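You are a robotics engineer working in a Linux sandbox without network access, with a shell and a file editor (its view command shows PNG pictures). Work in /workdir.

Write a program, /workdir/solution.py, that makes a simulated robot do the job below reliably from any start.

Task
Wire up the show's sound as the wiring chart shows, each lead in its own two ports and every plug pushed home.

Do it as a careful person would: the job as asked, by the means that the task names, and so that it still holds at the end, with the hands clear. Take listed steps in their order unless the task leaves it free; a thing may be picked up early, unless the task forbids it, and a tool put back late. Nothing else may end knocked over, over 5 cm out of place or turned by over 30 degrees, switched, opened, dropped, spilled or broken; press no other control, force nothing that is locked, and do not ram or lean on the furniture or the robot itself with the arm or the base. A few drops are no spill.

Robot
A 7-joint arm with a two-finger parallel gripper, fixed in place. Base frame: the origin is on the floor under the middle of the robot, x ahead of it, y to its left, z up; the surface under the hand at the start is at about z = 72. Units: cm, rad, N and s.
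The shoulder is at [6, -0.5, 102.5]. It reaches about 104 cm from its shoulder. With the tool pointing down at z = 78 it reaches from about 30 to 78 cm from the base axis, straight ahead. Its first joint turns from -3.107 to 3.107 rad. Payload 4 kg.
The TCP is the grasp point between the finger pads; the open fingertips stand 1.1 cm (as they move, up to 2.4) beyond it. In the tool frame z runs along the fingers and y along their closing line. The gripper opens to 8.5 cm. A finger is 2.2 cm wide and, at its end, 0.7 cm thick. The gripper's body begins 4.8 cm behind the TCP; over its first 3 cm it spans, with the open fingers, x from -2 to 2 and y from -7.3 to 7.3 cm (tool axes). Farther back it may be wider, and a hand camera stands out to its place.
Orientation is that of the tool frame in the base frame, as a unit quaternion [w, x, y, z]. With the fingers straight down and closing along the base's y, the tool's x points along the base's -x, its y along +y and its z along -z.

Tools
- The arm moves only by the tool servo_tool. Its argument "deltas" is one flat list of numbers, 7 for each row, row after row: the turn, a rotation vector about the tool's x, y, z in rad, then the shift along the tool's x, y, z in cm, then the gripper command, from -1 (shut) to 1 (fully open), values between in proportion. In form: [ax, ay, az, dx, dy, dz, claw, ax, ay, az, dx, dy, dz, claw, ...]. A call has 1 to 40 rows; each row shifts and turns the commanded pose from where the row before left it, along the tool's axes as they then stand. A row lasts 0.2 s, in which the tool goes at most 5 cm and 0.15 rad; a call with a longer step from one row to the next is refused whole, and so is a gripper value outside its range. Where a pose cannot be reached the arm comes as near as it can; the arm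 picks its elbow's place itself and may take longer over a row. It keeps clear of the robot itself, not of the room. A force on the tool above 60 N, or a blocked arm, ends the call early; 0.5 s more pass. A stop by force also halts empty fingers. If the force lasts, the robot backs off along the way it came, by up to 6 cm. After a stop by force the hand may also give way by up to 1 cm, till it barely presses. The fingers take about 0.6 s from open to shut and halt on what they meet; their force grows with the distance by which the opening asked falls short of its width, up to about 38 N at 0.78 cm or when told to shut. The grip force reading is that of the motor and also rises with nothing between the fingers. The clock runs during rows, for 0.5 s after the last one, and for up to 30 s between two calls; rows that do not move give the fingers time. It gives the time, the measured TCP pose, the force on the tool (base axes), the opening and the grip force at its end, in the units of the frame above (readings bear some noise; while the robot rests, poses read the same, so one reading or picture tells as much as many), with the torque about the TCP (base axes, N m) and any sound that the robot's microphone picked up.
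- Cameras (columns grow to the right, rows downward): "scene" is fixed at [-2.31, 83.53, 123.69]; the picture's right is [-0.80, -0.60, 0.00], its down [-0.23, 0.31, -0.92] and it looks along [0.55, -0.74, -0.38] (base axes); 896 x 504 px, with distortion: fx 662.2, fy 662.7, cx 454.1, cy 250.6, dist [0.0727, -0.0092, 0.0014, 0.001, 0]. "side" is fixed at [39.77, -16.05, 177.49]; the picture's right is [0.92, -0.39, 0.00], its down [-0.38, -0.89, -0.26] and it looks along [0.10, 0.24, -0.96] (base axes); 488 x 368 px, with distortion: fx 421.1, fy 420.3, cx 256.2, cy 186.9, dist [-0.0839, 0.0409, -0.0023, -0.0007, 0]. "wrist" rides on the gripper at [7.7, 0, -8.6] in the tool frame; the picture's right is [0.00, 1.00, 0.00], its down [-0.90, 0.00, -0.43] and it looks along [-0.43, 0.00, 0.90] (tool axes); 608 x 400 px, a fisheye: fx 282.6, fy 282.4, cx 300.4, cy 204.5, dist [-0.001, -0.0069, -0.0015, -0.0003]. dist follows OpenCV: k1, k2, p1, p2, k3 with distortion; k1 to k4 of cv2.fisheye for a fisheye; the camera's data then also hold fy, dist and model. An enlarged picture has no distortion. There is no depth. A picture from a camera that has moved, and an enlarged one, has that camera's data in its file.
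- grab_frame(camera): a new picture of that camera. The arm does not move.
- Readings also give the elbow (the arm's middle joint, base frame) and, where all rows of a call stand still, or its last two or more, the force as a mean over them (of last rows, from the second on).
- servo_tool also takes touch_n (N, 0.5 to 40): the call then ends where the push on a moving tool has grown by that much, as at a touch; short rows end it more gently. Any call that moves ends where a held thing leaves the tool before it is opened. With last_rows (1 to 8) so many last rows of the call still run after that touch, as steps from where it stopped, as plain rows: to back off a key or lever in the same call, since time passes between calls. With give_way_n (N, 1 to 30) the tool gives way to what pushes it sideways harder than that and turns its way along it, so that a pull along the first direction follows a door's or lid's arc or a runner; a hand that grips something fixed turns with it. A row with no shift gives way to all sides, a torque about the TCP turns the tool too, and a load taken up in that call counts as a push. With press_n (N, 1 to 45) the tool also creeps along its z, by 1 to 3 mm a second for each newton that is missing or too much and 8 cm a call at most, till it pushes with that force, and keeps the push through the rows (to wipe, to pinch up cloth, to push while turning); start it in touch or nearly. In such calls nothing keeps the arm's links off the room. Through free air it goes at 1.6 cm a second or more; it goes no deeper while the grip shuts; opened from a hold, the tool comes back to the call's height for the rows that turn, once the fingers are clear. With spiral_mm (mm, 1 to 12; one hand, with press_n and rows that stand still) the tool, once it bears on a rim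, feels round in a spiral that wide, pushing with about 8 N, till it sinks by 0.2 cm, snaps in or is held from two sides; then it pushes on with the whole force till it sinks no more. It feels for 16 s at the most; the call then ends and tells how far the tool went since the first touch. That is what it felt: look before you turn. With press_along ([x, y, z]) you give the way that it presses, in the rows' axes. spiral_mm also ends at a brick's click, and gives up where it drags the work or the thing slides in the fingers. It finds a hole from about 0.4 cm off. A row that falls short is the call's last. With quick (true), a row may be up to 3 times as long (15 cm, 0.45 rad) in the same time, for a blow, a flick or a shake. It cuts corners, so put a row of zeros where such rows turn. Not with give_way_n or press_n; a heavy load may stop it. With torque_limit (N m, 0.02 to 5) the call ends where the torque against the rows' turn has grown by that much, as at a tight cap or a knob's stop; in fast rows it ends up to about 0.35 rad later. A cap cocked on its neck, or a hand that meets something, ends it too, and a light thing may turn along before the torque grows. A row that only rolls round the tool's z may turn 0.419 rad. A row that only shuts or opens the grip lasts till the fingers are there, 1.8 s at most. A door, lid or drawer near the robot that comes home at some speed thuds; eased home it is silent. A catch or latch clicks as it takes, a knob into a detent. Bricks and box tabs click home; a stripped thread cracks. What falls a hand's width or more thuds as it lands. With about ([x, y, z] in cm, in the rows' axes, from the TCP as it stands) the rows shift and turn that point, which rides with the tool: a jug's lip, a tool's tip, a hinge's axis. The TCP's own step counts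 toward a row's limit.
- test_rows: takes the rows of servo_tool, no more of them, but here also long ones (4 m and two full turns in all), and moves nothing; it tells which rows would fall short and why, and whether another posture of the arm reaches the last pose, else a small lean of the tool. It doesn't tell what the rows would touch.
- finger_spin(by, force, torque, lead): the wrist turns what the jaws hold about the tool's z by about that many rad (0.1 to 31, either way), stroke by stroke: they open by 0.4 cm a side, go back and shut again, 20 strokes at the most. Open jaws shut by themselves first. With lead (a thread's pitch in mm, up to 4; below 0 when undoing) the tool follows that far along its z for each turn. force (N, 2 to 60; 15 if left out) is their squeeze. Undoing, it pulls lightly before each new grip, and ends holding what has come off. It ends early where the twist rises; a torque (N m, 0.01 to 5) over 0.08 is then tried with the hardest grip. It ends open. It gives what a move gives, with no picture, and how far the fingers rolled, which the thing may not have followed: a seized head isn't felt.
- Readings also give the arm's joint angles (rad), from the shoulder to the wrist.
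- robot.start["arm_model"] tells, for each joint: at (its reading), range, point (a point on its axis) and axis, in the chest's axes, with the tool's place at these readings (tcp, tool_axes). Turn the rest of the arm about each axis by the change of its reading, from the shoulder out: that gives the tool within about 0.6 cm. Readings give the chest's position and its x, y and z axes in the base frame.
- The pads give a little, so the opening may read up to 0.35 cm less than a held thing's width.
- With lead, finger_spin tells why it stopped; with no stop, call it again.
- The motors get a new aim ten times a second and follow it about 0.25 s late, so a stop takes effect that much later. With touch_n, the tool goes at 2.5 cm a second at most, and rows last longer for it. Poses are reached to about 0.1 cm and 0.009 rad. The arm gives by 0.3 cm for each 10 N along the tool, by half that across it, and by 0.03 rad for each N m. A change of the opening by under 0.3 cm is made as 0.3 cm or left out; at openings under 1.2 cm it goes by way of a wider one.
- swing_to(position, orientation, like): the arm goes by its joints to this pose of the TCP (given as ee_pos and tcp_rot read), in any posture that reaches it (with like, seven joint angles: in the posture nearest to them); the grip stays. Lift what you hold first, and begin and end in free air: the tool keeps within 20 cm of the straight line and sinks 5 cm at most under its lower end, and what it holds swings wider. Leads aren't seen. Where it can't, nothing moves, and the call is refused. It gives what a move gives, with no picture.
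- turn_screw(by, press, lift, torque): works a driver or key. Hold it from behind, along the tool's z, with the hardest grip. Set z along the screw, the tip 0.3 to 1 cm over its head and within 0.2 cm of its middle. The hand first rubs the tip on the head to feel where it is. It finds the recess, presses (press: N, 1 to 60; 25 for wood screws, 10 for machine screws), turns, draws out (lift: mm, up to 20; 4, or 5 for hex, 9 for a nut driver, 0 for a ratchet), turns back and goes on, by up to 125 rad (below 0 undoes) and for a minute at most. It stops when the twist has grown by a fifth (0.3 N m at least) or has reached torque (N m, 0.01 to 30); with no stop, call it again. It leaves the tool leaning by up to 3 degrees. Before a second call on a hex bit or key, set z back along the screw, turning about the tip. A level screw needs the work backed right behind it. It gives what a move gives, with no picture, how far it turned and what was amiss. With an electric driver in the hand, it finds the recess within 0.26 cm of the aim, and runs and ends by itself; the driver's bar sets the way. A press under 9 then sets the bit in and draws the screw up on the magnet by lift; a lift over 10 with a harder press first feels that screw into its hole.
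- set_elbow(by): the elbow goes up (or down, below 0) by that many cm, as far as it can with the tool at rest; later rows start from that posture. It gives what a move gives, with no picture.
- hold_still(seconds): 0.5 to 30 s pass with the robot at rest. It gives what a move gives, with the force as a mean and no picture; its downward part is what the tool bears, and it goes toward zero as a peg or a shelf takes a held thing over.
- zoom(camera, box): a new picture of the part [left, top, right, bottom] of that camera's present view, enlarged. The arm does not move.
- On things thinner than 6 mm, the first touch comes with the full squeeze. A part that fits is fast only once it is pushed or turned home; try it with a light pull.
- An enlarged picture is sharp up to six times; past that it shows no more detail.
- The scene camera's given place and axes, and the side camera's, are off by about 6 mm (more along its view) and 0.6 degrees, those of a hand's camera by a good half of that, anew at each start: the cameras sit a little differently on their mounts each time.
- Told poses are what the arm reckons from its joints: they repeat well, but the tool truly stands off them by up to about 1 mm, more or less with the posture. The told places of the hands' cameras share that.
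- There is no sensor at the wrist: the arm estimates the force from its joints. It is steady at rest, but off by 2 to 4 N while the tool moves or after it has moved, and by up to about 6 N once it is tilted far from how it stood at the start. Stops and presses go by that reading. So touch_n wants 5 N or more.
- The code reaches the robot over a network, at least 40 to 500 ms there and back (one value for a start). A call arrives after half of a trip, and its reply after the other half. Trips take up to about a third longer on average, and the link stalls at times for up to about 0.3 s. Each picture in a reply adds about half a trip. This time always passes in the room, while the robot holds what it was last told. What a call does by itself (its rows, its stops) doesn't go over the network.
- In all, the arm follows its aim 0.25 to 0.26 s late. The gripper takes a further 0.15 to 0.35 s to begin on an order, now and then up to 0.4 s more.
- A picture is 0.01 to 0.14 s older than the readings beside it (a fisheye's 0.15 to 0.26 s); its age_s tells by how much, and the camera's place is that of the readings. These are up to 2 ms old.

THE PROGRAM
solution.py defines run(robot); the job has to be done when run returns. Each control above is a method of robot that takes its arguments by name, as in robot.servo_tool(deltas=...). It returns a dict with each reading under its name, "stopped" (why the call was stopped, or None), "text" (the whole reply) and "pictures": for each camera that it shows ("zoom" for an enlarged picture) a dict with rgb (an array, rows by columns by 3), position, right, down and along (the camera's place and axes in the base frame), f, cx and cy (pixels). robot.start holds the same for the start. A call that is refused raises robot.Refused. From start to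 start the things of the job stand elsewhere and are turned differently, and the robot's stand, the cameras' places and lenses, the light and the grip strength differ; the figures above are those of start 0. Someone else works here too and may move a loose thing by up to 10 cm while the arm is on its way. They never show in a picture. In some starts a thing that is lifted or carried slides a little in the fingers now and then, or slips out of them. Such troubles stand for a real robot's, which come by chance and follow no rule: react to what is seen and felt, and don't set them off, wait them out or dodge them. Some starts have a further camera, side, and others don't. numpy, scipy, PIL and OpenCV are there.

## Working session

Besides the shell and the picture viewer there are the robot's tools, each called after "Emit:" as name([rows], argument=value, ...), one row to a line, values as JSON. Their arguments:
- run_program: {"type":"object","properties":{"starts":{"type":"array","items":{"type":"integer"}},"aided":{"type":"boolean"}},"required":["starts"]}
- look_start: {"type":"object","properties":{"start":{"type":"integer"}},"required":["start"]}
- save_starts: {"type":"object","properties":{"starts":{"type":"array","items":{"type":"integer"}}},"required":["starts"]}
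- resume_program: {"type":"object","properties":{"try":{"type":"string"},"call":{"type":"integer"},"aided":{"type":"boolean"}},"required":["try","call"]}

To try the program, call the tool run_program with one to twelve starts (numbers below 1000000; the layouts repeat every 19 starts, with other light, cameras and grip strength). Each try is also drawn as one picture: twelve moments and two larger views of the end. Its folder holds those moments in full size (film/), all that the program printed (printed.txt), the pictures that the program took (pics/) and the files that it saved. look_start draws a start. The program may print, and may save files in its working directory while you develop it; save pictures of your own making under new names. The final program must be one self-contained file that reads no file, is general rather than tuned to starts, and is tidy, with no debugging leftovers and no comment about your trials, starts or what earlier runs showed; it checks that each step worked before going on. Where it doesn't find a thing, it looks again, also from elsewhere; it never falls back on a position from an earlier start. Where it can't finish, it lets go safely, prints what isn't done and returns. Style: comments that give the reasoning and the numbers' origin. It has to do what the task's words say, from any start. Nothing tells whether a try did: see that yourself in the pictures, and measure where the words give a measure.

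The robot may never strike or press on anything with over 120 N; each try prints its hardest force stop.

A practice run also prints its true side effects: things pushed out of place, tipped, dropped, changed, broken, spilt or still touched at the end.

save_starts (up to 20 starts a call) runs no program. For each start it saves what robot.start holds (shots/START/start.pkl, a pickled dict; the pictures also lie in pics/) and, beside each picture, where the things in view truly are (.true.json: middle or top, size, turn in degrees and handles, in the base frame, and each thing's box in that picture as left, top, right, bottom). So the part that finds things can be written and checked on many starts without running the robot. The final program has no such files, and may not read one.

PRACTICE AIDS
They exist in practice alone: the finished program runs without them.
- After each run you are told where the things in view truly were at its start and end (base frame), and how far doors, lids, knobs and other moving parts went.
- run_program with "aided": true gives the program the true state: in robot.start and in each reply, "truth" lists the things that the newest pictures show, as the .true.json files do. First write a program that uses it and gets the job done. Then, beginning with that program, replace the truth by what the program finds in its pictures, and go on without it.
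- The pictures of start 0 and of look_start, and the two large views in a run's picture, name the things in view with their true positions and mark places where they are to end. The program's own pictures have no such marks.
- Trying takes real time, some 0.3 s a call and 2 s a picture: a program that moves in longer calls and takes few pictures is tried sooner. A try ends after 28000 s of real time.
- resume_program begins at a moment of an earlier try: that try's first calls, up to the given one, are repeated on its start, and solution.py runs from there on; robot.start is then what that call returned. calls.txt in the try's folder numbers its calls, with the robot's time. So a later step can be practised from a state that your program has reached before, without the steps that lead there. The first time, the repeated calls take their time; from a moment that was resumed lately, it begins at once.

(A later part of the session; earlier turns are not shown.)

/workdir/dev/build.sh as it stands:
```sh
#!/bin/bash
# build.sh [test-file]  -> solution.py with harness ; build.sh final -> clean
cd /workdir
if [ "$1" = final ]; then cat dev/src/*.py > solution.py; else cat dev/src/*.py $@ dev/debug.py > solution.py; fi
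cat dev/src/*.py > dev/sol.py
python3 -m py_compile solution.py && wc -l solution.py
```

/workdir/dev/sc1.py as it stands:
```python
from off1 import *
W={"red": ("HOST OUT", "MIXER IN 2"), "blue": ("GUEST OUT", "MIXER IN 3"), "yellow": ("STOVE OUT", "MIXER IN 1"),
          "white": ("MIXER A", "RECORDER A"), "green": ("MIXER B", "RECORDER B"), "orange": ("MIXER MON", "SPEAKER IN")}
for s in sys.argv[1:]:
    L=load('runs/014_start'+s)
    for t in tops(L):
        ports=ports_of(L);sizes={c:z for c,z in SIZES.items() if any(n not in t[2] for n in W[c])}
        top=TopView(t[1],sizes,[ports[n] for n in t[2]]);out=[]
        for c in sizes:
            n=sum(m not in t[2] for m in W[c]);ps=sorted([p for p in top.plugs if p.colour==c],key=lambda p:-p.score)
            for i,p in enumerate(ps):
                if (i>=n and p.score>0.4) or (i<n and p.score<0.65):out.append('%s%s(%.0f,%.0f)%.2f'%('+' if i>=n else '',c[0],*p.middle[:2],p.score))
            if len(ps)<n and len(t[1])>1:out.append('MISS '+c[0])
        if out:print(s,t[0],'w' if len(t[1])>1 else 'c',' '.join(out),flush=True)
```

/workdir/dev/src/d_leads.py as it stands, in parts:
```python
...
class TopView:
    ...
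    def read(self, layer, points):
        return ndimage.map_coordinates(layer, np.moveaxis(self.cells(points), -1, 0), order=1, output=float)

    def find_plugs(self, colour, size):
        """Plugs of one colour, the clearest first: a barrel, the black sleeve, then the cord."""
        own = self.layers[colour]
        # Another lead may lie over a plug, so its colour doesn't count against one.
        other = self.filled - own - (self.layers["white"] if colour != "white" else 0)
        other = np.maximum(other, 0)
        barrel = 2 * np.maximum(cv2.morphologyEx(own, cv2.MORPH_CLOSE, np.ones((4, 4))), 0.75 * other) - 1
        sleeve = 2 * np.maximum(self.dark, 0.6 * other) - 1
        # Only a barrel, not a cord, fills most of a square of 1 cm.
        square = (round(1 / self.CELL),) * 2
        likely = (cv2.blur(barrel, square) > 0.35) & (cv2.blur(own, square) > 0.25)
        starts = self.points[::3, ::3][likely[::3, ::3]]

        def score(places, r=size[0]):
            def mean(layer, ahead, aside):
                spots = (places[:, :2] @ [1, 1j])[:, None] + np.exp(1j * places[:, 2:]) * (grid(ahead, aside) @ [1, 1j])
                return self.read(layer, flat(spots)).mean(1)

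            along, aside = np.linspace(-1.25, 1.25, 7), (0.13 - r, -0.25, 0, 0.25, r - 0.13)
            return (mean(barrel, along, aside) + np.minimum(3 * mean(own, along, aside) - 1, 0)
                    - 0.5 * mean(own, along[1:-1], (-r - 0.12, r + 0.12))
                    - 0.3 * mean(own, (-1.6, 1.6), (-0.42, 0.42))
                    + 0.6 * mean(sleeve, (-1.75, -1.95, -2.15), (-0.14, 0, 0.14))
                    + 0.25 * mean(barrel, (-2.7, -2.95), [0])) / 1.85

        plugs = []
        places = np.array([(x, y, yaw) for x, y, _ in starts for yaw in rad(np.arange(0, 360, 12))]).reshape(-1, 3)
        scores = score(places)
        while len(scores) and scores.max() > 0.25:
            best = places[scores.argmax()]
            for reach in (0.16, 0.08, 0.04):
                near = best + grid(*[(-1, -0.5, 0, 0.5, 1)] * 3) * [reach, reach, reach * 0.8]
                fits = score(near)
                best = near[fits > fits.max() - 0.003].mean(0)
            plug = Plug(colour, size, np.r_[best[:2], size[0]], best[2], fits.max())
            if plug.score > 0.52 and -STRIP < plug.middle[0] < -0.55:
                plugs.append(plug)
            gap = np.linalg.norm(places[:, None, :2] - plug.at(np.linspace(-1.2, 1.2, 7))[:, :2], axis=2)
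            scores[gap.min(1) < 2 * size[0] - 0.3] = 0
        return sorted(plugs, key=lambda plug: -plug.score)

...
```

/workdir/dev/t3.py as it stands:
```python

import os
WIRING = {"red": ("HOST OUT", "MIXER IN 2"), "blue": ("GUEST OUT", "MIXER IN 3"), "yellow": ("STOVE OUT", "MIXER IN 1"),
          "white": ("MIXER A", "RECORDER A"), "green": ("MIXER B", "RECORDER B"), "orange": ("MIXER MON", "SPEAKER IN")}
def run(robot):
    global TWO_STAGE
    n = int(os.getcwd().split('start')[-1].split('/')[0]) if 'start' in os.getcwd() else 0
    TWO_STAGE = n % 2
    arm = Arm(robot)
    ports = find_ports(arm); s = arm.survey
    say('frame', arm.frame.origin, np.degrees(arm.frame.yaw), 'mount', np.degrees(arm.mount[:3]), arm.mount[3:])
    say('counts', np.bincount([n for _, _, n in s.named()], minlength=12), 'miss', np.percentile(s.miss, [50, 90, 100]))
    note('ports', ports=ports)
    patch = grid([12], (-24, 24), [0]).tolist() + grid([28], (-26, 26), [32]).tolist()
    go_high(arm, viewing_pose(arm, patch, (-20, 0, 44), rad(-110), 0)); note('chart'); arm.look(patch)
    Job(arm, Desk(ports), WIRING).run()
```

```bash
cd /workdir; sed -i 's/0.75 \* other) - 1/0.6 * other) - 1/; s/np.maximum(self.dark, 0.6 \* other)/np.maximum(self.dark, 0.35 * other)/; s/+ 0.6 \* mean(sleeve/+ 0.7 * mean(sleeve/; s#\[0\])) / 1.85#[0])) / 1.95#; s/cv2.blur(barrel, square) > 0.35/cv2.blur(barrel, square) > 0.25/' dev/src/d_leads.py
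dev/build.sh dev/t3.py; sed -i 's/if plug.score > 0.52 and/if plug.score > 0.25 and/' dev/sol.py
sed -i 's/if (i>=n and p.score>0.4) or (i<n and p.score<0.65)/if (i>=n and p.score>0.42) or (i<n and p.score<0.6)/' dev/sc1.py
(python3 dev/sc1.py 0 1 2 > /tmp/a.txt & python3 dev/sc1.py 3 9 11 > /tmp/b.txt; wait); cat /tmp/a.txt /tmp/b.txt | cut -c1-70 | awk '{printf "%s%s", $0, (NR%4?" | ":"\n")}'
```

```text
1433 solution.py
0 42 w +y(-3,13)0.54 | 0 45 c o(-10,-8)0.44 | 0 72 w +y(-3,13)0.57 | 0 120 w +y(-3,13)0.55
0 208 w +r(-13,25)0.55 | 0 233 w +r(-13,25)0.51 | 0 259 w +r(-13,25)0.52 | 0 284 w +r(-13,25)0.51
0 307 w MISS y | 0 310 c +o(-15,-11)0.50 | 0 338 w MISS y | 0 355 w MISS y
0 373 w MISS y | 0 390 w MISS y | 0 408 w MISS y | 0 426 w MISS y
0 448 w MISS y | 0 481 w y(-17,34)0.47 | 0 512 w +y(-4,21)0.55 | 0 568 w +y(-15,21)0.50 +y(-18,23)0.44
0 604 w +y(-16,22)0.46 | 0 635 w +y(-16,22)0.47 | 0 665 w +y(-16,22)0.48 | 1 42 w +r(-12,19)0.46 +y(-4,12)0.54
1 69 w +y(-4,12)0.55 | 1 98 w +y(-4,12)0.54 | 1 128 w +r(-12,19)0.47 +y(-4,12)0.54 | 1 152 w +r(-12,19)0.47 +y(-4,12)0.54
1 175 w +r(-12,19)0.47 +y(-4,12)0.54 | 1 208 w +r(-12,19)0.46 +y(-4,12)0.55 | 1 239 w +y(-5,12)0.54 | 1 263 w +y(-5,12)0.53
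1 447 w +r(-18,22)0.53 | 1 477 w +r(-22,24)0.57 | 1 480 c +r(-22,24)0.51 | 2 48 w +y(-6,16)0.57 +y(-2,15)0.57
2 78 w +y(-2,15)0.56 +y(-6,16)0.56 | 2 98 w +y(-2,15)0.57 +y(-6,16)0.56 | 2 132 w +y(-2,15)0.57 +y(-6,16)0.56 | 2 162 w +y(-4,15)0.54
2 185 w +o(-13,-19)0.42 | 3 50 w +r(-16,15)0.63 +r(-15,21)0.46 +y(-1,17)0.57 +y(-5,18)0.54 +b(-1 | 3 78 w +r(-16,15)0.64 +r(-15,21)0.48 +y(-1,17)0.56 +y(-5,18)0.55 +b(-1 | 3 110 w +r(-16,15)0.63 +r(-15,24)0.52 +r(-15,21)0.49 +r(-16,30)0.43 +y
3 135 w +r(-16,15)0.63 +r(-15,25)0.55 +r(-14,21)0.50 +r(-16,30)0.47 +y | 3 158 w +r(-16,15)0.63 +r(-15,20)0.56 +y(-15,24)0.51 +b(-17,11)0.50 +b | 3 161 c r(-15,20)0.59 r(-16,28)0.42 +y(-15,24)0.52 +y(-13,21)0.44 b(-1 | 3 183 w +r(-16,15)0.62 +r(-15,20)0.53 +y(-4,20)0.67 +y(-14,21)0.45 +b(
3 187 c +y(-4,20)0.64 | 3 208 w +r(-16,15)0.67 +r(-15,21)0.47 +b(-17,11)0.49 +b(-16,30)0.46 | 3 244 w +r(-15,21)0.50 +b(-16,30)0.48 +b(-17,11)0.48 | 3 277 w +r(-15,21)0.45 +b(-17,11)0.48
3 310 w +r(-15,21)0.45 +b(-17,11)0.47 +b(-16,30)0.45 w(-24,-17)0.57 | 3 343 w +r(-4,34)0.80 +r(-16,18)0.76 +b(-17,14)0.57 +b(-16,18)0.52 w(- | 3 346 c +r(-16,18)0.68 b(-17,14)0.55 +b(-16,18)0.46 | 3 374 w w(-24,-17)0.58
3 386 w w(-24,-17)0.56 | 3 403 w w(-24,-17)0.56 | 3 420 w w(-24,-17)0.57 | 3 437 w w(-24,-17)0.57
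3 455 w w(-24,-17)0.59 +w(-24,-21)0.48 | 3 472 w w(-24,-17)0.55 | 3 504 w w(-24,-17)0.58 | 3 535 w w(-24,-17)0.56
3 568 w MISS o MISS w | 3 571 c w(-11,-3)0.48 | 3 600 w +o(-23,-10)0.63 MISS w | 3 603 c +o(-22,-9)0.57
3 622 w +o(-18,-6)0.50 MISS w | 3 658 w MISS w | 3 686 w MISS w | 9 386 c +o(-10,-12)0.48
9 412 w +o(-14,-36)0.47 | 9 500 w +o(-15,-37)0.49 +o(-14,-14)0.46 | 9 529 w +o(-15,-36)0.49 | 9 556 w +o(-15,-36)0.50 +o(-15,-14)0.45
9 588 w +o(-15,-36)0.51 | 9 620 w +o(-15,-36)0.50 | 9 648 w +o(-15,-36)0.50 | 9 676 w +o(-15,-36)0.50
9 707 w +o(-15,-36)0.51 | 9 710 c g(-17,-17)0.44 | 9 739 w +o(-15,-36)0.51 | 9 743 c g(-17,-17)0.51
9 768 w +o(-15,-36)0.50 | 11 74 w +g(-13,-21)0.55 | 11 107 w +y(-13,26)0.46 +g(-13,-21)0.54 | 11 131 w +y(-13,26)0.43 +g(-13,-21)0.55
11 151 w +r(-13,26)0.42 +y(-13,26)0.49 +g(-13,-21)0.54 | 11 175 w +r(-13,26)0.42 +y(-13,26)0.48 +g(-13,-21)0.55 | 11 178 c b(-11,13)0.37 | 11 198 w +g(-13,-21)0.54
11 202 c b(-10,13)0.38 | 11 222 w +y(-4,19)0.60 +g(-13,-21)0.55 | 11 245 w +y(-4,19)0.59 | 11 269 w +y(-4,19)0.60
11 302 w +y(-4,19)0.58 | 11 336 w +y(-4,19)0.58 | 11 369 w +y(-4,19)0.61 | 11 402 w +r(-13,21)0.53 +y(-4,19)0.59
11 406 c +r(-13,21)0.47 | 11 433 w +y(-4,19)0.57 | 11 468 w +y(-4,19)0.57 +b(-11,14)0.57 | 11 500 w +y(-4,19)0.58
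11 523 w +y(-4,19)0.58 g(-9,-21)0.60 +w(-12,-20)0.50 | 11 554 w +o(-18,-17)0.46 +o(-15,-35)0.46 +y(-4,19)0.58 +g(-12,-24)0.61 | 11 587 w +o(-14,-35)0.55 +y(-4,19)0.57 +g(-12,-24)0.60 | 11 614 w +o(-14,-35)0.56 +y(-4,19)0.56 +g(-12,-24)0.61
11 646 w +o(-14,-35)0.53 +y(-4,19)0.58 +g(-12,-24)0.62 | 11 675 w +o(-14,-34)0.56 +y(-4,19)0.57 +g(-12,-24)0.61 | 11 709 w +o(-14,-35)0.58 +y(-4,19)0.57 g(-13,-24)0.54 | 11 741 w +o(-14,-35)0.57 +y(-4,19)0.57 g(-13,-24)0.53 +g(-12,-20)0.50
```

```bash
cd /workdir; python3 - <<'E'
p='/workdir/dev/src/d_leads.py';s=open(p).read()
a=s.index('            return (mean(barrel, along, aside)');b=s.index('        plugs = []')
s=s[:a]+'''            body = (mean(barrel, along, aside) + np.minimum(3 * mean(own, along, aside) - 1, 0)
                    - 0.4 * mean(own, along[1:-1], (-r - 0.12, r + 0.12))
                    - 0.3 * mean(own, (-1.6, 1.6), (-0.42, 0.42)))
            tail = 0.75 * mean(sleeve, (-1.75, -1.95, -2.15), (-0.14, 0, 0.14)) + 0.25 * mean(barrel, (-2.7, -2.95), [0])
            return body * (0.6 + 0.4 * tail)

'''+s[b:]
s=s.replace('scores.max() > 0.25:','scores.max() > 0.15:')
open(p,'w').write(s)
E
dev/build.sh dev/t3.py; sed -i 's/if plug.score > 0.52 and/if plug.score > 0.2 and/' dev/sol.py
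sed -i 's/if (i>=n and p.score>0.42) or (i<n and p.score<0.6)/if (i>=n and p.score>0.3) or (i<n and p.score<0.55)/' dev/sc1.py
(python3 dev/sc1.py 0 1 2 > /tmp/a.txt & python3 dev/sc1.py 3 9 11 > /tmp/b.txt; wait); cat /tmp/a.txt /tmp/b.txt | cut -c1-70 | awk '{printf "%s%s", $0, (NR%4?" | ":"\n")}'
```

```text
1433 solution.py
0 45 c o(-10,-8)0.45 | 0 208 w +r(-13,26)0.49 +y(-9,34)0.30 | 0 233 w +r(-13,25)0.48 | 0 259 w +r(-13,25)0.47
0 284 w +r(-13,25)0.48 +y(-9,34)0.33 | 0 307 w y(-13,30)0.22 | 0 310 c w(-20,-5)0.27 | 0 338 w MISS y
0 355 w MISS y | 0 373 w MISS y | 0 390 w y(-13,30)0.21 | 0 408 w y(-13,30)0.21
0 426 w y(-13,30)0.22 | 0 448 w MISS y | 0 481 w MISS y | 0 568 w +y(-18,23)0.38
0 604 w y(-17,22)0.53 | 0 635 w y(-17,22)0.53 | 0 665 w y(-17,22)0.53 | 1 331 w +o(-9,-34)0.37
1 426 w r(-20,20)0.49 | 1 429 c r(-20,20)0.51 | 3 50 w +r(-15,21)0.41 | 3 78 w +r(-15,21)0.38 w(-24,-17)0.44
3 110 w +r(-15,24)0.45 +r(-15,21)0.41 +b(-16,30)0.34 w(-24,-17)0.49 | 3 135 w +r(-15,24)0.49 +r(-15,21)0.42 +b(-16,30)0.37 w(-24,-17)0.49 | 3 158 w +r(-15,20)0.42 +y(-12,21)0.34 | 3 161 c r(-15,20)0.40 r(-15,23)0.25 y(-1,24)0.53 +y(-12,21)0.32 b(-16,
3 183 w +y(-4,20)0.38 +y(-14,21)0.32 | 3 187 c r(-12,12)0.47 +y(-4,20)0.31 | 3 208 w +r(-15,21)0.37 +r(-16,15)0.36 +r(-15,23)0.32 | 3 211 c b(-12,30)0.25
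3 244 w +r(-15,21)0.41 +r(-15,23)0.37 | 3 277 w +r(-15,21)0.39 | 3 310 w +r(-15,21)0.37 +r(-15,23)0.32 MISS w | 3 343 w +r(-4,34)0.65 +r(-16,18)0.54 +b(-17,14)0.34 MISS w
3 346 c +r(-16,18)0.38 b(-17,14)0.31 | 3 374 w MISS w | 3 386 w w(-21,-18)0.52 MISS w | 3 403 w w(-21,-18)0.52 MISS w
3 420 w MISS w | 3 437 w MISS w | 3 455 w w(-21,-18)0.53 MISS w | 3 472 w MISS w
3 504 w MISS w | 3 535 w MISS w | 3 568 w o(-20,-8)0.31 MISS w | 3 571 c w(-11,-3)0.48
3 600 w MISS w | 3 622 w MISS w | 3 658 w MISS w | 3 686 w MISS w
9 532 c g(-17,-17)0.30 | 9 743 c g(-17,-17)0.30 | 11 77 c r(-12,20)0.24 | 11 107 w +y(-13,26)0.35
11 131 w +y(-13,26)0.32 | 11 151 w +y(-13,26)0.35 | 11 155 c r(-12,21)0.23 | 11 175 w +y(-13,26)0.35
11 178 c r(-12,22)0.26 | 11 202 c r(-12,23)0.22 | 11 523 w g(-13,-25)0.30 | 11 709 w MISS g
11 741 w g(-10,-21)0.33 MISS g | 
```

```bash
cd /workdir; ls dev dev/src; wc -l dev/src/*.py; cat dev/build.sh; cat dev/debug.py; cat dev/src/a_core.py
```

```text
dev:
base.py
build.sh
ch1.py
debug.py
fit1.py
fit2.py
handview.py
lay.py
lg.py
m1.png
m2.png
m3.png
mont.py
off1.py
off2.py
pick.py
pr.sh
rect.py
rings.py
rough.pkl
rough.py
sc1.py
show.py
sol.py
src
src_v1
strip.py
sum.sh
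t0.py
t1.py
t2.py
t3.py
t4.py

dev/src:
a_core.py
b_survey.py
c_chart.py
d_leads.py
e_plan.py
f_work.py
  351 dev/src/a_core.py
  241 dev/src/b_survey.py
  120 dev/src/c_chart.py
  158 dev/src/d_leads.py
  246 dev/src/e_plan.py
  259 dev/src/f_work.py
 1375 total
#!/bin/bash
# build.sh [test-file]  -> solution.py with harness ; build.sh final -> clean
cd /workdir
if [ "$1" = final ]; then cat dev/src/*.py > solution.py; else cat dev/src/*.py $@ dev/debug.py > solution.py; fi
cat dev/src/*.py > dev/sol.py
python3 -m py_compile solution.py && wc -l solution.py

# ---- development harness (not part of the final program)
import pickle as _pk, time as _tm, traceback as _tb
_OUT = open('debug.txt', 'w')
def say(*a):
    print(*[x.round(2) if isinstance(x, np.ndarray) else round(float(x), 2) if isinstance(x, float) else x for x in a], file=_OUT, flush=True)
class _Spy:
    def __init__(s, robot):
        s._r = robot; s.log = []; s.Refused = robot.Refused; s.start = robot.start; s.t0 = _tm.time(); s.clock = 0
    def __getattr__(s, name):
        f = getattr(s._r, name)
        def g(**k):
            r = f(**k); n = len(s.log) + 1
            s.log.append((name, k, r))
            if 'ee_pos' in r:
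                s.clock = r['clock']
                extra = [l for l in r['text'].split('\n') if not l.startswith(('clock','ee_pos','tcp_rot','wrist_force','mean force','moment','opening','grip_force','joint','elbow','chest'))]
                a = globals().get('_ARM'); p = ''
                if a is not None:
                    a.reply = r; m = a.measured(); p = '%s %s F%s' % (m[:3].round(2), np.degrees(wrap(m[3:])).round(0), a.force().round(0))
                say('  #%d %s t=%.0f/%.0f %s o=%.2f q=%s %s %s' % (n, name[:5], r['clock'], _tm.time() - s.t0, p, r['opening'], np.round(r['joint angles'], 1), {x: y for x, y in k.items() if x in ('press_n','spiral_mm','touch_n')} or '', ' | '.join(extra)[:330]))
            elif name == 'test_rows':
                if 'every row' not in r['text']: say('  #%d test: %s' % (n, r['text'][:200].replace('\n', ' | ')))
            else: say('  #%d %s' % (n, name))
            return r
        return g
_init = Arm.__init__
def _spy_init(self, robot):
    _init(self, robot); globals()['_ARM'] = self
Arm.__init__ = _spy_init
_NOTES = []
def note(kind, **k):
    _NOTES.append((kind, len(_SPY.log), {a: (dict(vars(b)) if hasattr(b, '__dict__') else b) for a, b in k.items()}))
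_run = run
def run(robot):
    np.set_printoptions(suppress=True, linewidth=200)
    global _SPY
    _SPY = spy = _Spy(robot)
    try: _run(spy)
    except Exception: say(_tb.format_exc()); print(_tb.format_exc()[-300:])
    a = globals().get('_ARM')
    _pk.dump(dict(start=robot.start, log=spy.log, notes=_NOTES, frame=a and (*a.frame.origin[:2], a.frame.yaw), mount=a and a.mount), open('log.pkl', 'wb'))
"""Patch the six leads between the sound boxes as the wiring chart shows.

The hand camera finds the row of ports and, from the same pictures, its own true place on
the hand.  Each plug is then looked for on the table, taken by its barrel, measured in the
fingers, felt into its port and pushed until it is home.  A plug that can't be taken where
it lies is first moved into the open.  At the end every port is looked at again.

Lengths are in cm, angles in rad.  Once the ports are found, all places are in the "desk
frame": the box fronts are the plane x = 0, x points into them, y runs to the left along
them and z = 0 is the table top.  A pose of the hand is (x, y, z, yaw, tilt, roll): the
middle of the shut fingertips, the heading of the hand's camera side, how far the fingers
point ahead of straight down, and the roll about the heading.
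"""
import itertools

import cv2
import numpy as np
from PIL import Image, ImageDraw, ImageFont
from scipy import ndimage, optimize
from scipy.spatial.transform import Rotation

rad = np.radians

TABLE_Z = 72.0      # the task's figure for the table top, base frame
TIP = 2.4           # the task's figure: shut fingertips beyond the TCP
FULL_OPEN = 8.5
STILL = 3           # rows of rest (0.2 s each) that let the arm settle for a picture

# The equipment, as measured in enlarged pictures.  The ports' places along the row only
# tell which ring is which; each port is measured anew.
PORT_PATTERN = {
    "HOST OUT": 36.0, "GUEST OUT": 28.0, "STOVE OUT": 20.0,
    "MIXER IN 1": 11.8, "MIXER IN 2": 7.4, "MIXER IN 3": 3.0,
    "MIXER A": -3.0, "MIXER B": -7.4, "MIXER MON": -11.8,
    "RECORDER A": -20.3, "RECORDER B": -25.1, "SPEAKER IN": -35.7,
}
PORT_Z = 4.0        # ports above the table
RING_R = 0.87       # the grey ring round each port

# The two sizes of plug: the barrel's radius, and the pin's radius and length.  The mini
# plugs belong in the six ports on the left, whose holes are the narrow ones.  Behind each
# barrel a black sleeve leads to the cord.
MINI, JACK = (0.6, 0.175, 1.4), (0.7, 0.32, 3.0)
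BARREL, SLEEVE, CORD_R = 2.8, 1.0, 0.225
CORD_LENGTH = 48.0
STRIP = 28.0        # depth of the table before the boxes


class Trouble(Exception):
    """A step did not work; the text says what was seen or felt."""


# ---------------------------------------------------------------------------- geometry

def wrap(angle):
    return (angle + np.pi) % (2 * np.pi) - np.pi


def unit(v):
    return v / np.linalg.norm(v, axis=-1, keepdims=True)


def heading(yaw):
    return np.stack([np.cos(yaw), np.sin(yaw), np.zeros_like(yaw)], -1)


def flat(places, z=0.0):
    """Points at height z from places on the table that are given as x + iy."""
    return np.stack([places.real, places.imag, np.full(places.shape, z)], -1)


def tool_axes(pose):
    """The tool's x, y, z as columns, for one pose or an array of them."""
    angles = np.asarray(pose, float)[..., [3, 5, 4]] * [1, 1, -1]
    return Rotation.from_euler("ZXY", angles).as_matrix() * [1, -1, -1]


def pose_from(tip, axes, near_yaw):
    yaw, roll, pitch = Rotation.from_matrix(axes * [1, -1, -1]).as_euler("ZXY")
    return np.r_[tip, near_yaw + wrap(yaw - near_yaw), -pitch, roll]


def shifted(pose, shift):
    return np.r_[pose[:3] + shift, pose[3:]]


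def grid(*values):
    """Every combination of the values, one to a row."""
    return np.array(list(itertools.product(*values)), float)


class Frame:
    """A level frame, given by its origin and its yaw in the base frame."""

    def __init__(self, x=0.0, y=0.0, yaw=0.0):
        self.origin = np.array([x, y, TABLE_Z])
        self.yaw = yaw
        self.axes = Rotation.from_euler("z", yaw).as_matrix()

    def from_base(self, points):
        return (np.asarray(points) - self.origin) @ self.axes

    def to_base(self, points):
        return np.asarray(points) @ self.axes.T + self.origin


class View:
    """A picture with its camera placed in a frame.

    mount corrects the told place: a rotation vector and a shift, in the camera's own axes.
    """

    def __init__(self, picture, frame, mount=np.zeros(6)):
        self.picture = picture
        self.rgb = picture["rgb"]
        told = np.column_stack([picture[k] for k in ("right", "down", "along")])
        self.position = frame.from_base(picture["position"] + told @ mount[3:])
        self.axes = frame.axes.T @ told @ Rotation.from_rotvec(mount[:3]).as_matrix()
        self.f = np.array([picture["f"], picture.get("fy", picture["f"])])
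        self.centre = np.array([picture["cx"], picture["cy"]])

    def project(self, points):
        return self.pixels((points - self.position) @ self.axes)

    def pixels(self, local):
        """Pixels of points that are given in the camera's own axes."""
        xy, depth = local[..., :2], local[..., 2:]
        model, k = self.picture.get("model"), self.picture.get("dist")
        if model == "fisheye":
            r = np.linalg.norm(xy, axis=-1, keepdims=True) + 1e-9
            t = np.arctan2(r, depth)
            xy = xy / r * t * np.polyval(np.r_[k[::-1], 1], t * t)
        else:
            xy = xy / np.maximum(depth, 1e-3)
            if model == "radial":       # the tangential terms are under a pixel
                r2 = np.minimum((xy * xy).sum(-1, keepdims=True), 2.0)
                xy = xy * np.polyval([k[4], k[1], k[0], 1], r2)
        return xy * self.f + self.centre

    def rays(self, pixels):
        """Unit rays through pixels of an enlarged (so undistorted) picture."""
        xy = (np.asarray(pixels) - self.centre) / self.f
        return unit(xy @ self.axes[:, :2].T + self.axes[:, 2])

    def on_plane(self, pixels, axis, level):
        """Where those rays meet the plane on which that coordinate has that level."""
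        rays = self.rays(pixels)
        return self.position + rays * ((level - self.position[axis]) / rays[..., axis, None])

    def sample(self, points):
        """The colours at a 2-D array of points, and which of them lie in the picture."""
        px = self.project(points).astype(np.float32)
        seen = ((px > 0) & (px < np.array(self.rgb.shape[1::-1]) - 1)).all(-1)
        seen &= unit(points - self.position) @ self.axes[:, 2] > 0.5
        colours = cv2.remap(self.rgb, px[..., 0], px[..., 1], cv2.INTER_LINEAR,
                            borderMode=cv2.BORDER_REPLICATE)
        return colours.astype(np.float32), seen


# ------------------------------------------------------------------------------ the arm

class Arm:
    """The robot's controls, with poses in a frame of our choice."""

    def __init__(self, robot):
        self.robot = robot
        self.reply = start = robot.start
        self.frame = Frame()
        self.mount = np.zeros(6)
        self.opening = FULL_OPEN
        model = start["arm_model"]
        joints = np.array(model["point"]) @ np.array(start["chest axes"]) + start["chest position"]
        self.shoulder = joints[1]
        self.upper_arm = np.linalg.norm(joints[3] - joints[1])
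        self.forearm = np.linalg.norm(joints[5] - joints[3])
        self.wrist_to_tip = np.linalg.norm(joints[5] - start["ee_pos"]) + TIP
        # With the elbow up, the yaw is the sum of the first and the last joint.  Counting
        # it on from there, without wrapping, keeps every turn inside that joint's range.
        self.aim = np.zeros(6)
        self.aim[3] = self.azimuth(self.frame.from_base(start["ee_pos"])) + start["joint angles"][6]
        self.aim = self.measured()
        self.lens = View(start["pictures"]["wrist"], self.frame)
        axes = tool_axes(self.aim)
        self.told_camera = ((self.lens.position - self.aim[:3]) @ axes, axes.T @ self.lens.axes)

    def measured(self):
        w, x, y, z = self.reply["tcp_rot"]
        axes = self.frame.axes.T @ Rotation.from_quat([x, y, z, w]).as_matrix()
        tip = self.frame.from_base(self.reply["ee_pos"]) + TIP * axes[:, 2]
        return pose_from(tip, axes, self.aim[3])

    def force(self):
        return np.array(self.reply.get("mean force", self.reply["wrist_force"])) @ self.frame.axes

    def use_frame(self, frame):
        self.aim[:3] = frame.from_base(self.frame.to_base(self.aim[:3]))
        self.aim[3] += self.frame.yaw - frame.yaw
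        self.frame = frame

    def camera_in_tool(self):
        """The hand camera's place (from the fingertips) and axes, in the tool's axes."""
        place, axes = self.told_camera
        turn = Rotation.from_rotvec(self.mount[:3]).as_matrix()
        return place + axes @ self.mount[3:], axes @ turn

    # Reach.

    def azimuth(self, points):
        """The heading from the shoulder to the points; it doesn't jump anywhere in front."""
        d = self.frame.to_base(points) - self.shoulder
        return np.arctan2(d[..., 1], d[..., 0]) - self.frame.yaw

    def unwound(self, poses):
        """The same poses, with yaws that put the last joint inside its range."""
        poses = np.array(poses, float)
        azimuth = self.azimuth(poses[..., :3] - self.wrist_to_tip * tool_axes(poses)[..., 2])
        poses[..., 3] = azimuth + wrap(poses[..., 3] - azimuth)
        return poses

    def strain(self, poses):
        """How hard poses are on the arm, elbow up: 0 is easy, from 1 on they are shunned.

        Joint 4 lets the wrist be 24.4 to 73.5 cm from the shoulder, joint 6 bends 2.04 rad
        and joint 7 turns 3.05 rad.  Near those ends the arm swings its elbow far out.
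        """
        axes = tool_axes(poses)
        wrist = poses[..., :3] - self.wrist_to_tip * axes[..., 2]
        line = wrist - self.frame.from_base(self.shoulder)
        span = np.linalg.norm(line, axis=-1)
        corner = (self.forearm ** 2 + span ** 2 - self.upper_arm ** 2) / (2 * self.forearm * span)
        slope = np.arcsin(line[..., 2] / span) - np.arccos(np.clip(corner, -1, 1))
        azimuth = self.azimuth(wrist)
        forearm = heading(azimuth) * np.cos(slope)[..., None]
        forearm[..., 2] = np.sin(slope)
        bend = np.arccos(np.clip((forearm * axes[..., 2]).sum(-1), -1, 1))
        twist = np.abs(wrap(poses[..., 3] - azimuth))
        over_base = np.linalg.norm(line[..., :2], axis=-1)
        return np.max([(32 - span) / 6.5, (span - 66) / 6, (bend - 1.6) / 0.3, (twist - 2.0) / 0.95,
                       (22 - over_base) / 10, np.zeros_like(span)], axis=0)

    # Moving.

    def call(self, name, **arguments):
        self.reply = getattr(self.robot, name)(**arguments)
        return self.reply

    def rows(self, poses, step, turn=0.14):
        """Rows from the present aim through the poses, each with the pose it ends at."""
        rows, last = [], self.aim
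        for goal in poses:
            start, change = last, goal - last
            angle = np.linalg.norm(change[3:])
            plain_roll = not np.any(np.abs(np.r_[start[4:], goal[4:], change[:3]]) > 1e-6)
            count = max((np.linalg.norm(change[:3]) + TIP * np.linalg.norm(change[4:])) / step,
                        angle * (1 + abs(np.sin(goal[5]))) ** 0.5 / (0.4 if plain_roll else turn))
            for share in np.linspace(0, 1, int(count) + 2)[1:]:
                pose = start + share * change
                a, b = tool_axes(last), tool_axes(pose)
                shift = (pose[:3] - TIP * b[:, 2] - last[:3] + TIP * a[:, 2]) @ a
                rows.append((np.r_[Rotation.from_matrix(a.T @ b).as_rotvec(), shift], pose))
                last = pose
        return rows

    def deltas(self, steps):
        claw = 2 * self.opening / FULL_OPEN - 1
        return [float(v) for step in steps for v in (*step, claw)]

    def can(self, *poses):
        """Whether the arm, from its present posture, can follow this way."""
        for step, turn in ((4.0, 0.14), (8.0, 0.3), (20.0, 0.7)):
            rows = self.rows(poses, step, turn)
            if len(rows) <= 40:
                break
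        try:
            reply = self.robot.test_rows(deltas=self.deltas(r for r, _ in rows))
        except self.robot.Refused:
            return False
        return "fall short" not in reply["text"]

    def move(self, *poses, step=4.0, rest=0, **options):
        """Go through the poses, step cm to a row, then stand for rest rows.

        Gives False if the arm was stopped or fell short.
        """
        rows = self.rows(poses, step) + [(np.zeros(6), poses[-1])] * rest
        for i in range(0, len(rows), 40):
            part = rows[i:i + 40]
            reply = self.call("servo_tool", deltas=self.deltas(r for r, _ in part), **options)
            self.aim = part[-1][1]
            if reply["stopped"] or "out of reach" in reply["text"]:
                self.aim = self.measured()
                return False
        return True

    def arrive(self, *poses, step=4.0):
        """Move, and come to rest exactly at the last pose, which has to be in free air.

        Rows count from the robot's own aim, and that shifts when the hand bears on
        something.  A miss beyond the task's 0.1 cm and 0.009 rad is such a shift.
        """
        if not self.move(*poses, step=step, rest=STILL):
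            return False
        miss = np.abs(self.measured() - self.aim)
        if miss[:3].max() < 0.12 and miss[3:].max() < 0.011:
            return True
        self.aim = self.measured()
        return self.move(poses[-1], rest=STILL)

    def grip(self, opening):
        """Drive the fingers to this opening; gives the opening that they reached."""
        self.opening = opening
        return self.call("servo_tool", deltas=self.deltas([np.zeros(6)]))["opening"]

    def swing(self, pose):
        """Go to the pose by the joints, into the plain posture with the elbow up."""
        pose = self.unwound(pose)
        axes = self.frame.axes @ tool_axes(pose)
        azimuth = self.azimuth(pose[:3])
        like = [azimuth + self.frame.yaw, 0.4, 0.0, 1.7, 0.0, 1.0, pose[3] - azimuth]
        self.call("swing_to", position=(self.frame.to_base(pose[:3]) - TIP * axes[:, 2]).tolist(),
                  orientation=np.roll(Rotation.from_matrix(axes).as_quat(), 1).tolist(),
                  like=[float(q) for q in like])
        self.aim = pose
        self.aim = self.measured()

    def is_plain(self):
        """Whether the elbow is about up and the wrist not turned over, as strain assumes."""
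        q = self.reply["joint angles"]
        return q[1] > -0.45 and abs(q[2]) < 0.7 and abs(q[4]) < 1.3

    # Looking.

    def pixels_from(self, poses, points):
        """Where the points would lie in the hand camera's picture: poses by points by 2."""
        place, camera_axes = self.camera_in_tool()
        local = (points - poses[:, None, :3]) @ tool_axes(poses)
        return self.lens.pixels((local - place) @ camera_axes)

    def look(self, points):
        """An enlarged picture from the hand camera, just wide enough for the points.

        The picture is a quarter of a second old, so the move before it has to end with
        STILL rows of rest.
        """
        px = self.pixels_from(self.measured()[None], np.asarray(points, float))[0]
        size = np.array(self.lens.rgb.shape[1::-1])
        low = np.clip(px.min(0), 1, size - 42)
        high = np.clip(px.max(0), low + 40, size - 1)
        picture = self.robot.zoom(camera="wrist", box=np.r_[low, high].tolist())["pictures"]["zoom"]
        return View(picture, self.frame, self.mount)
```

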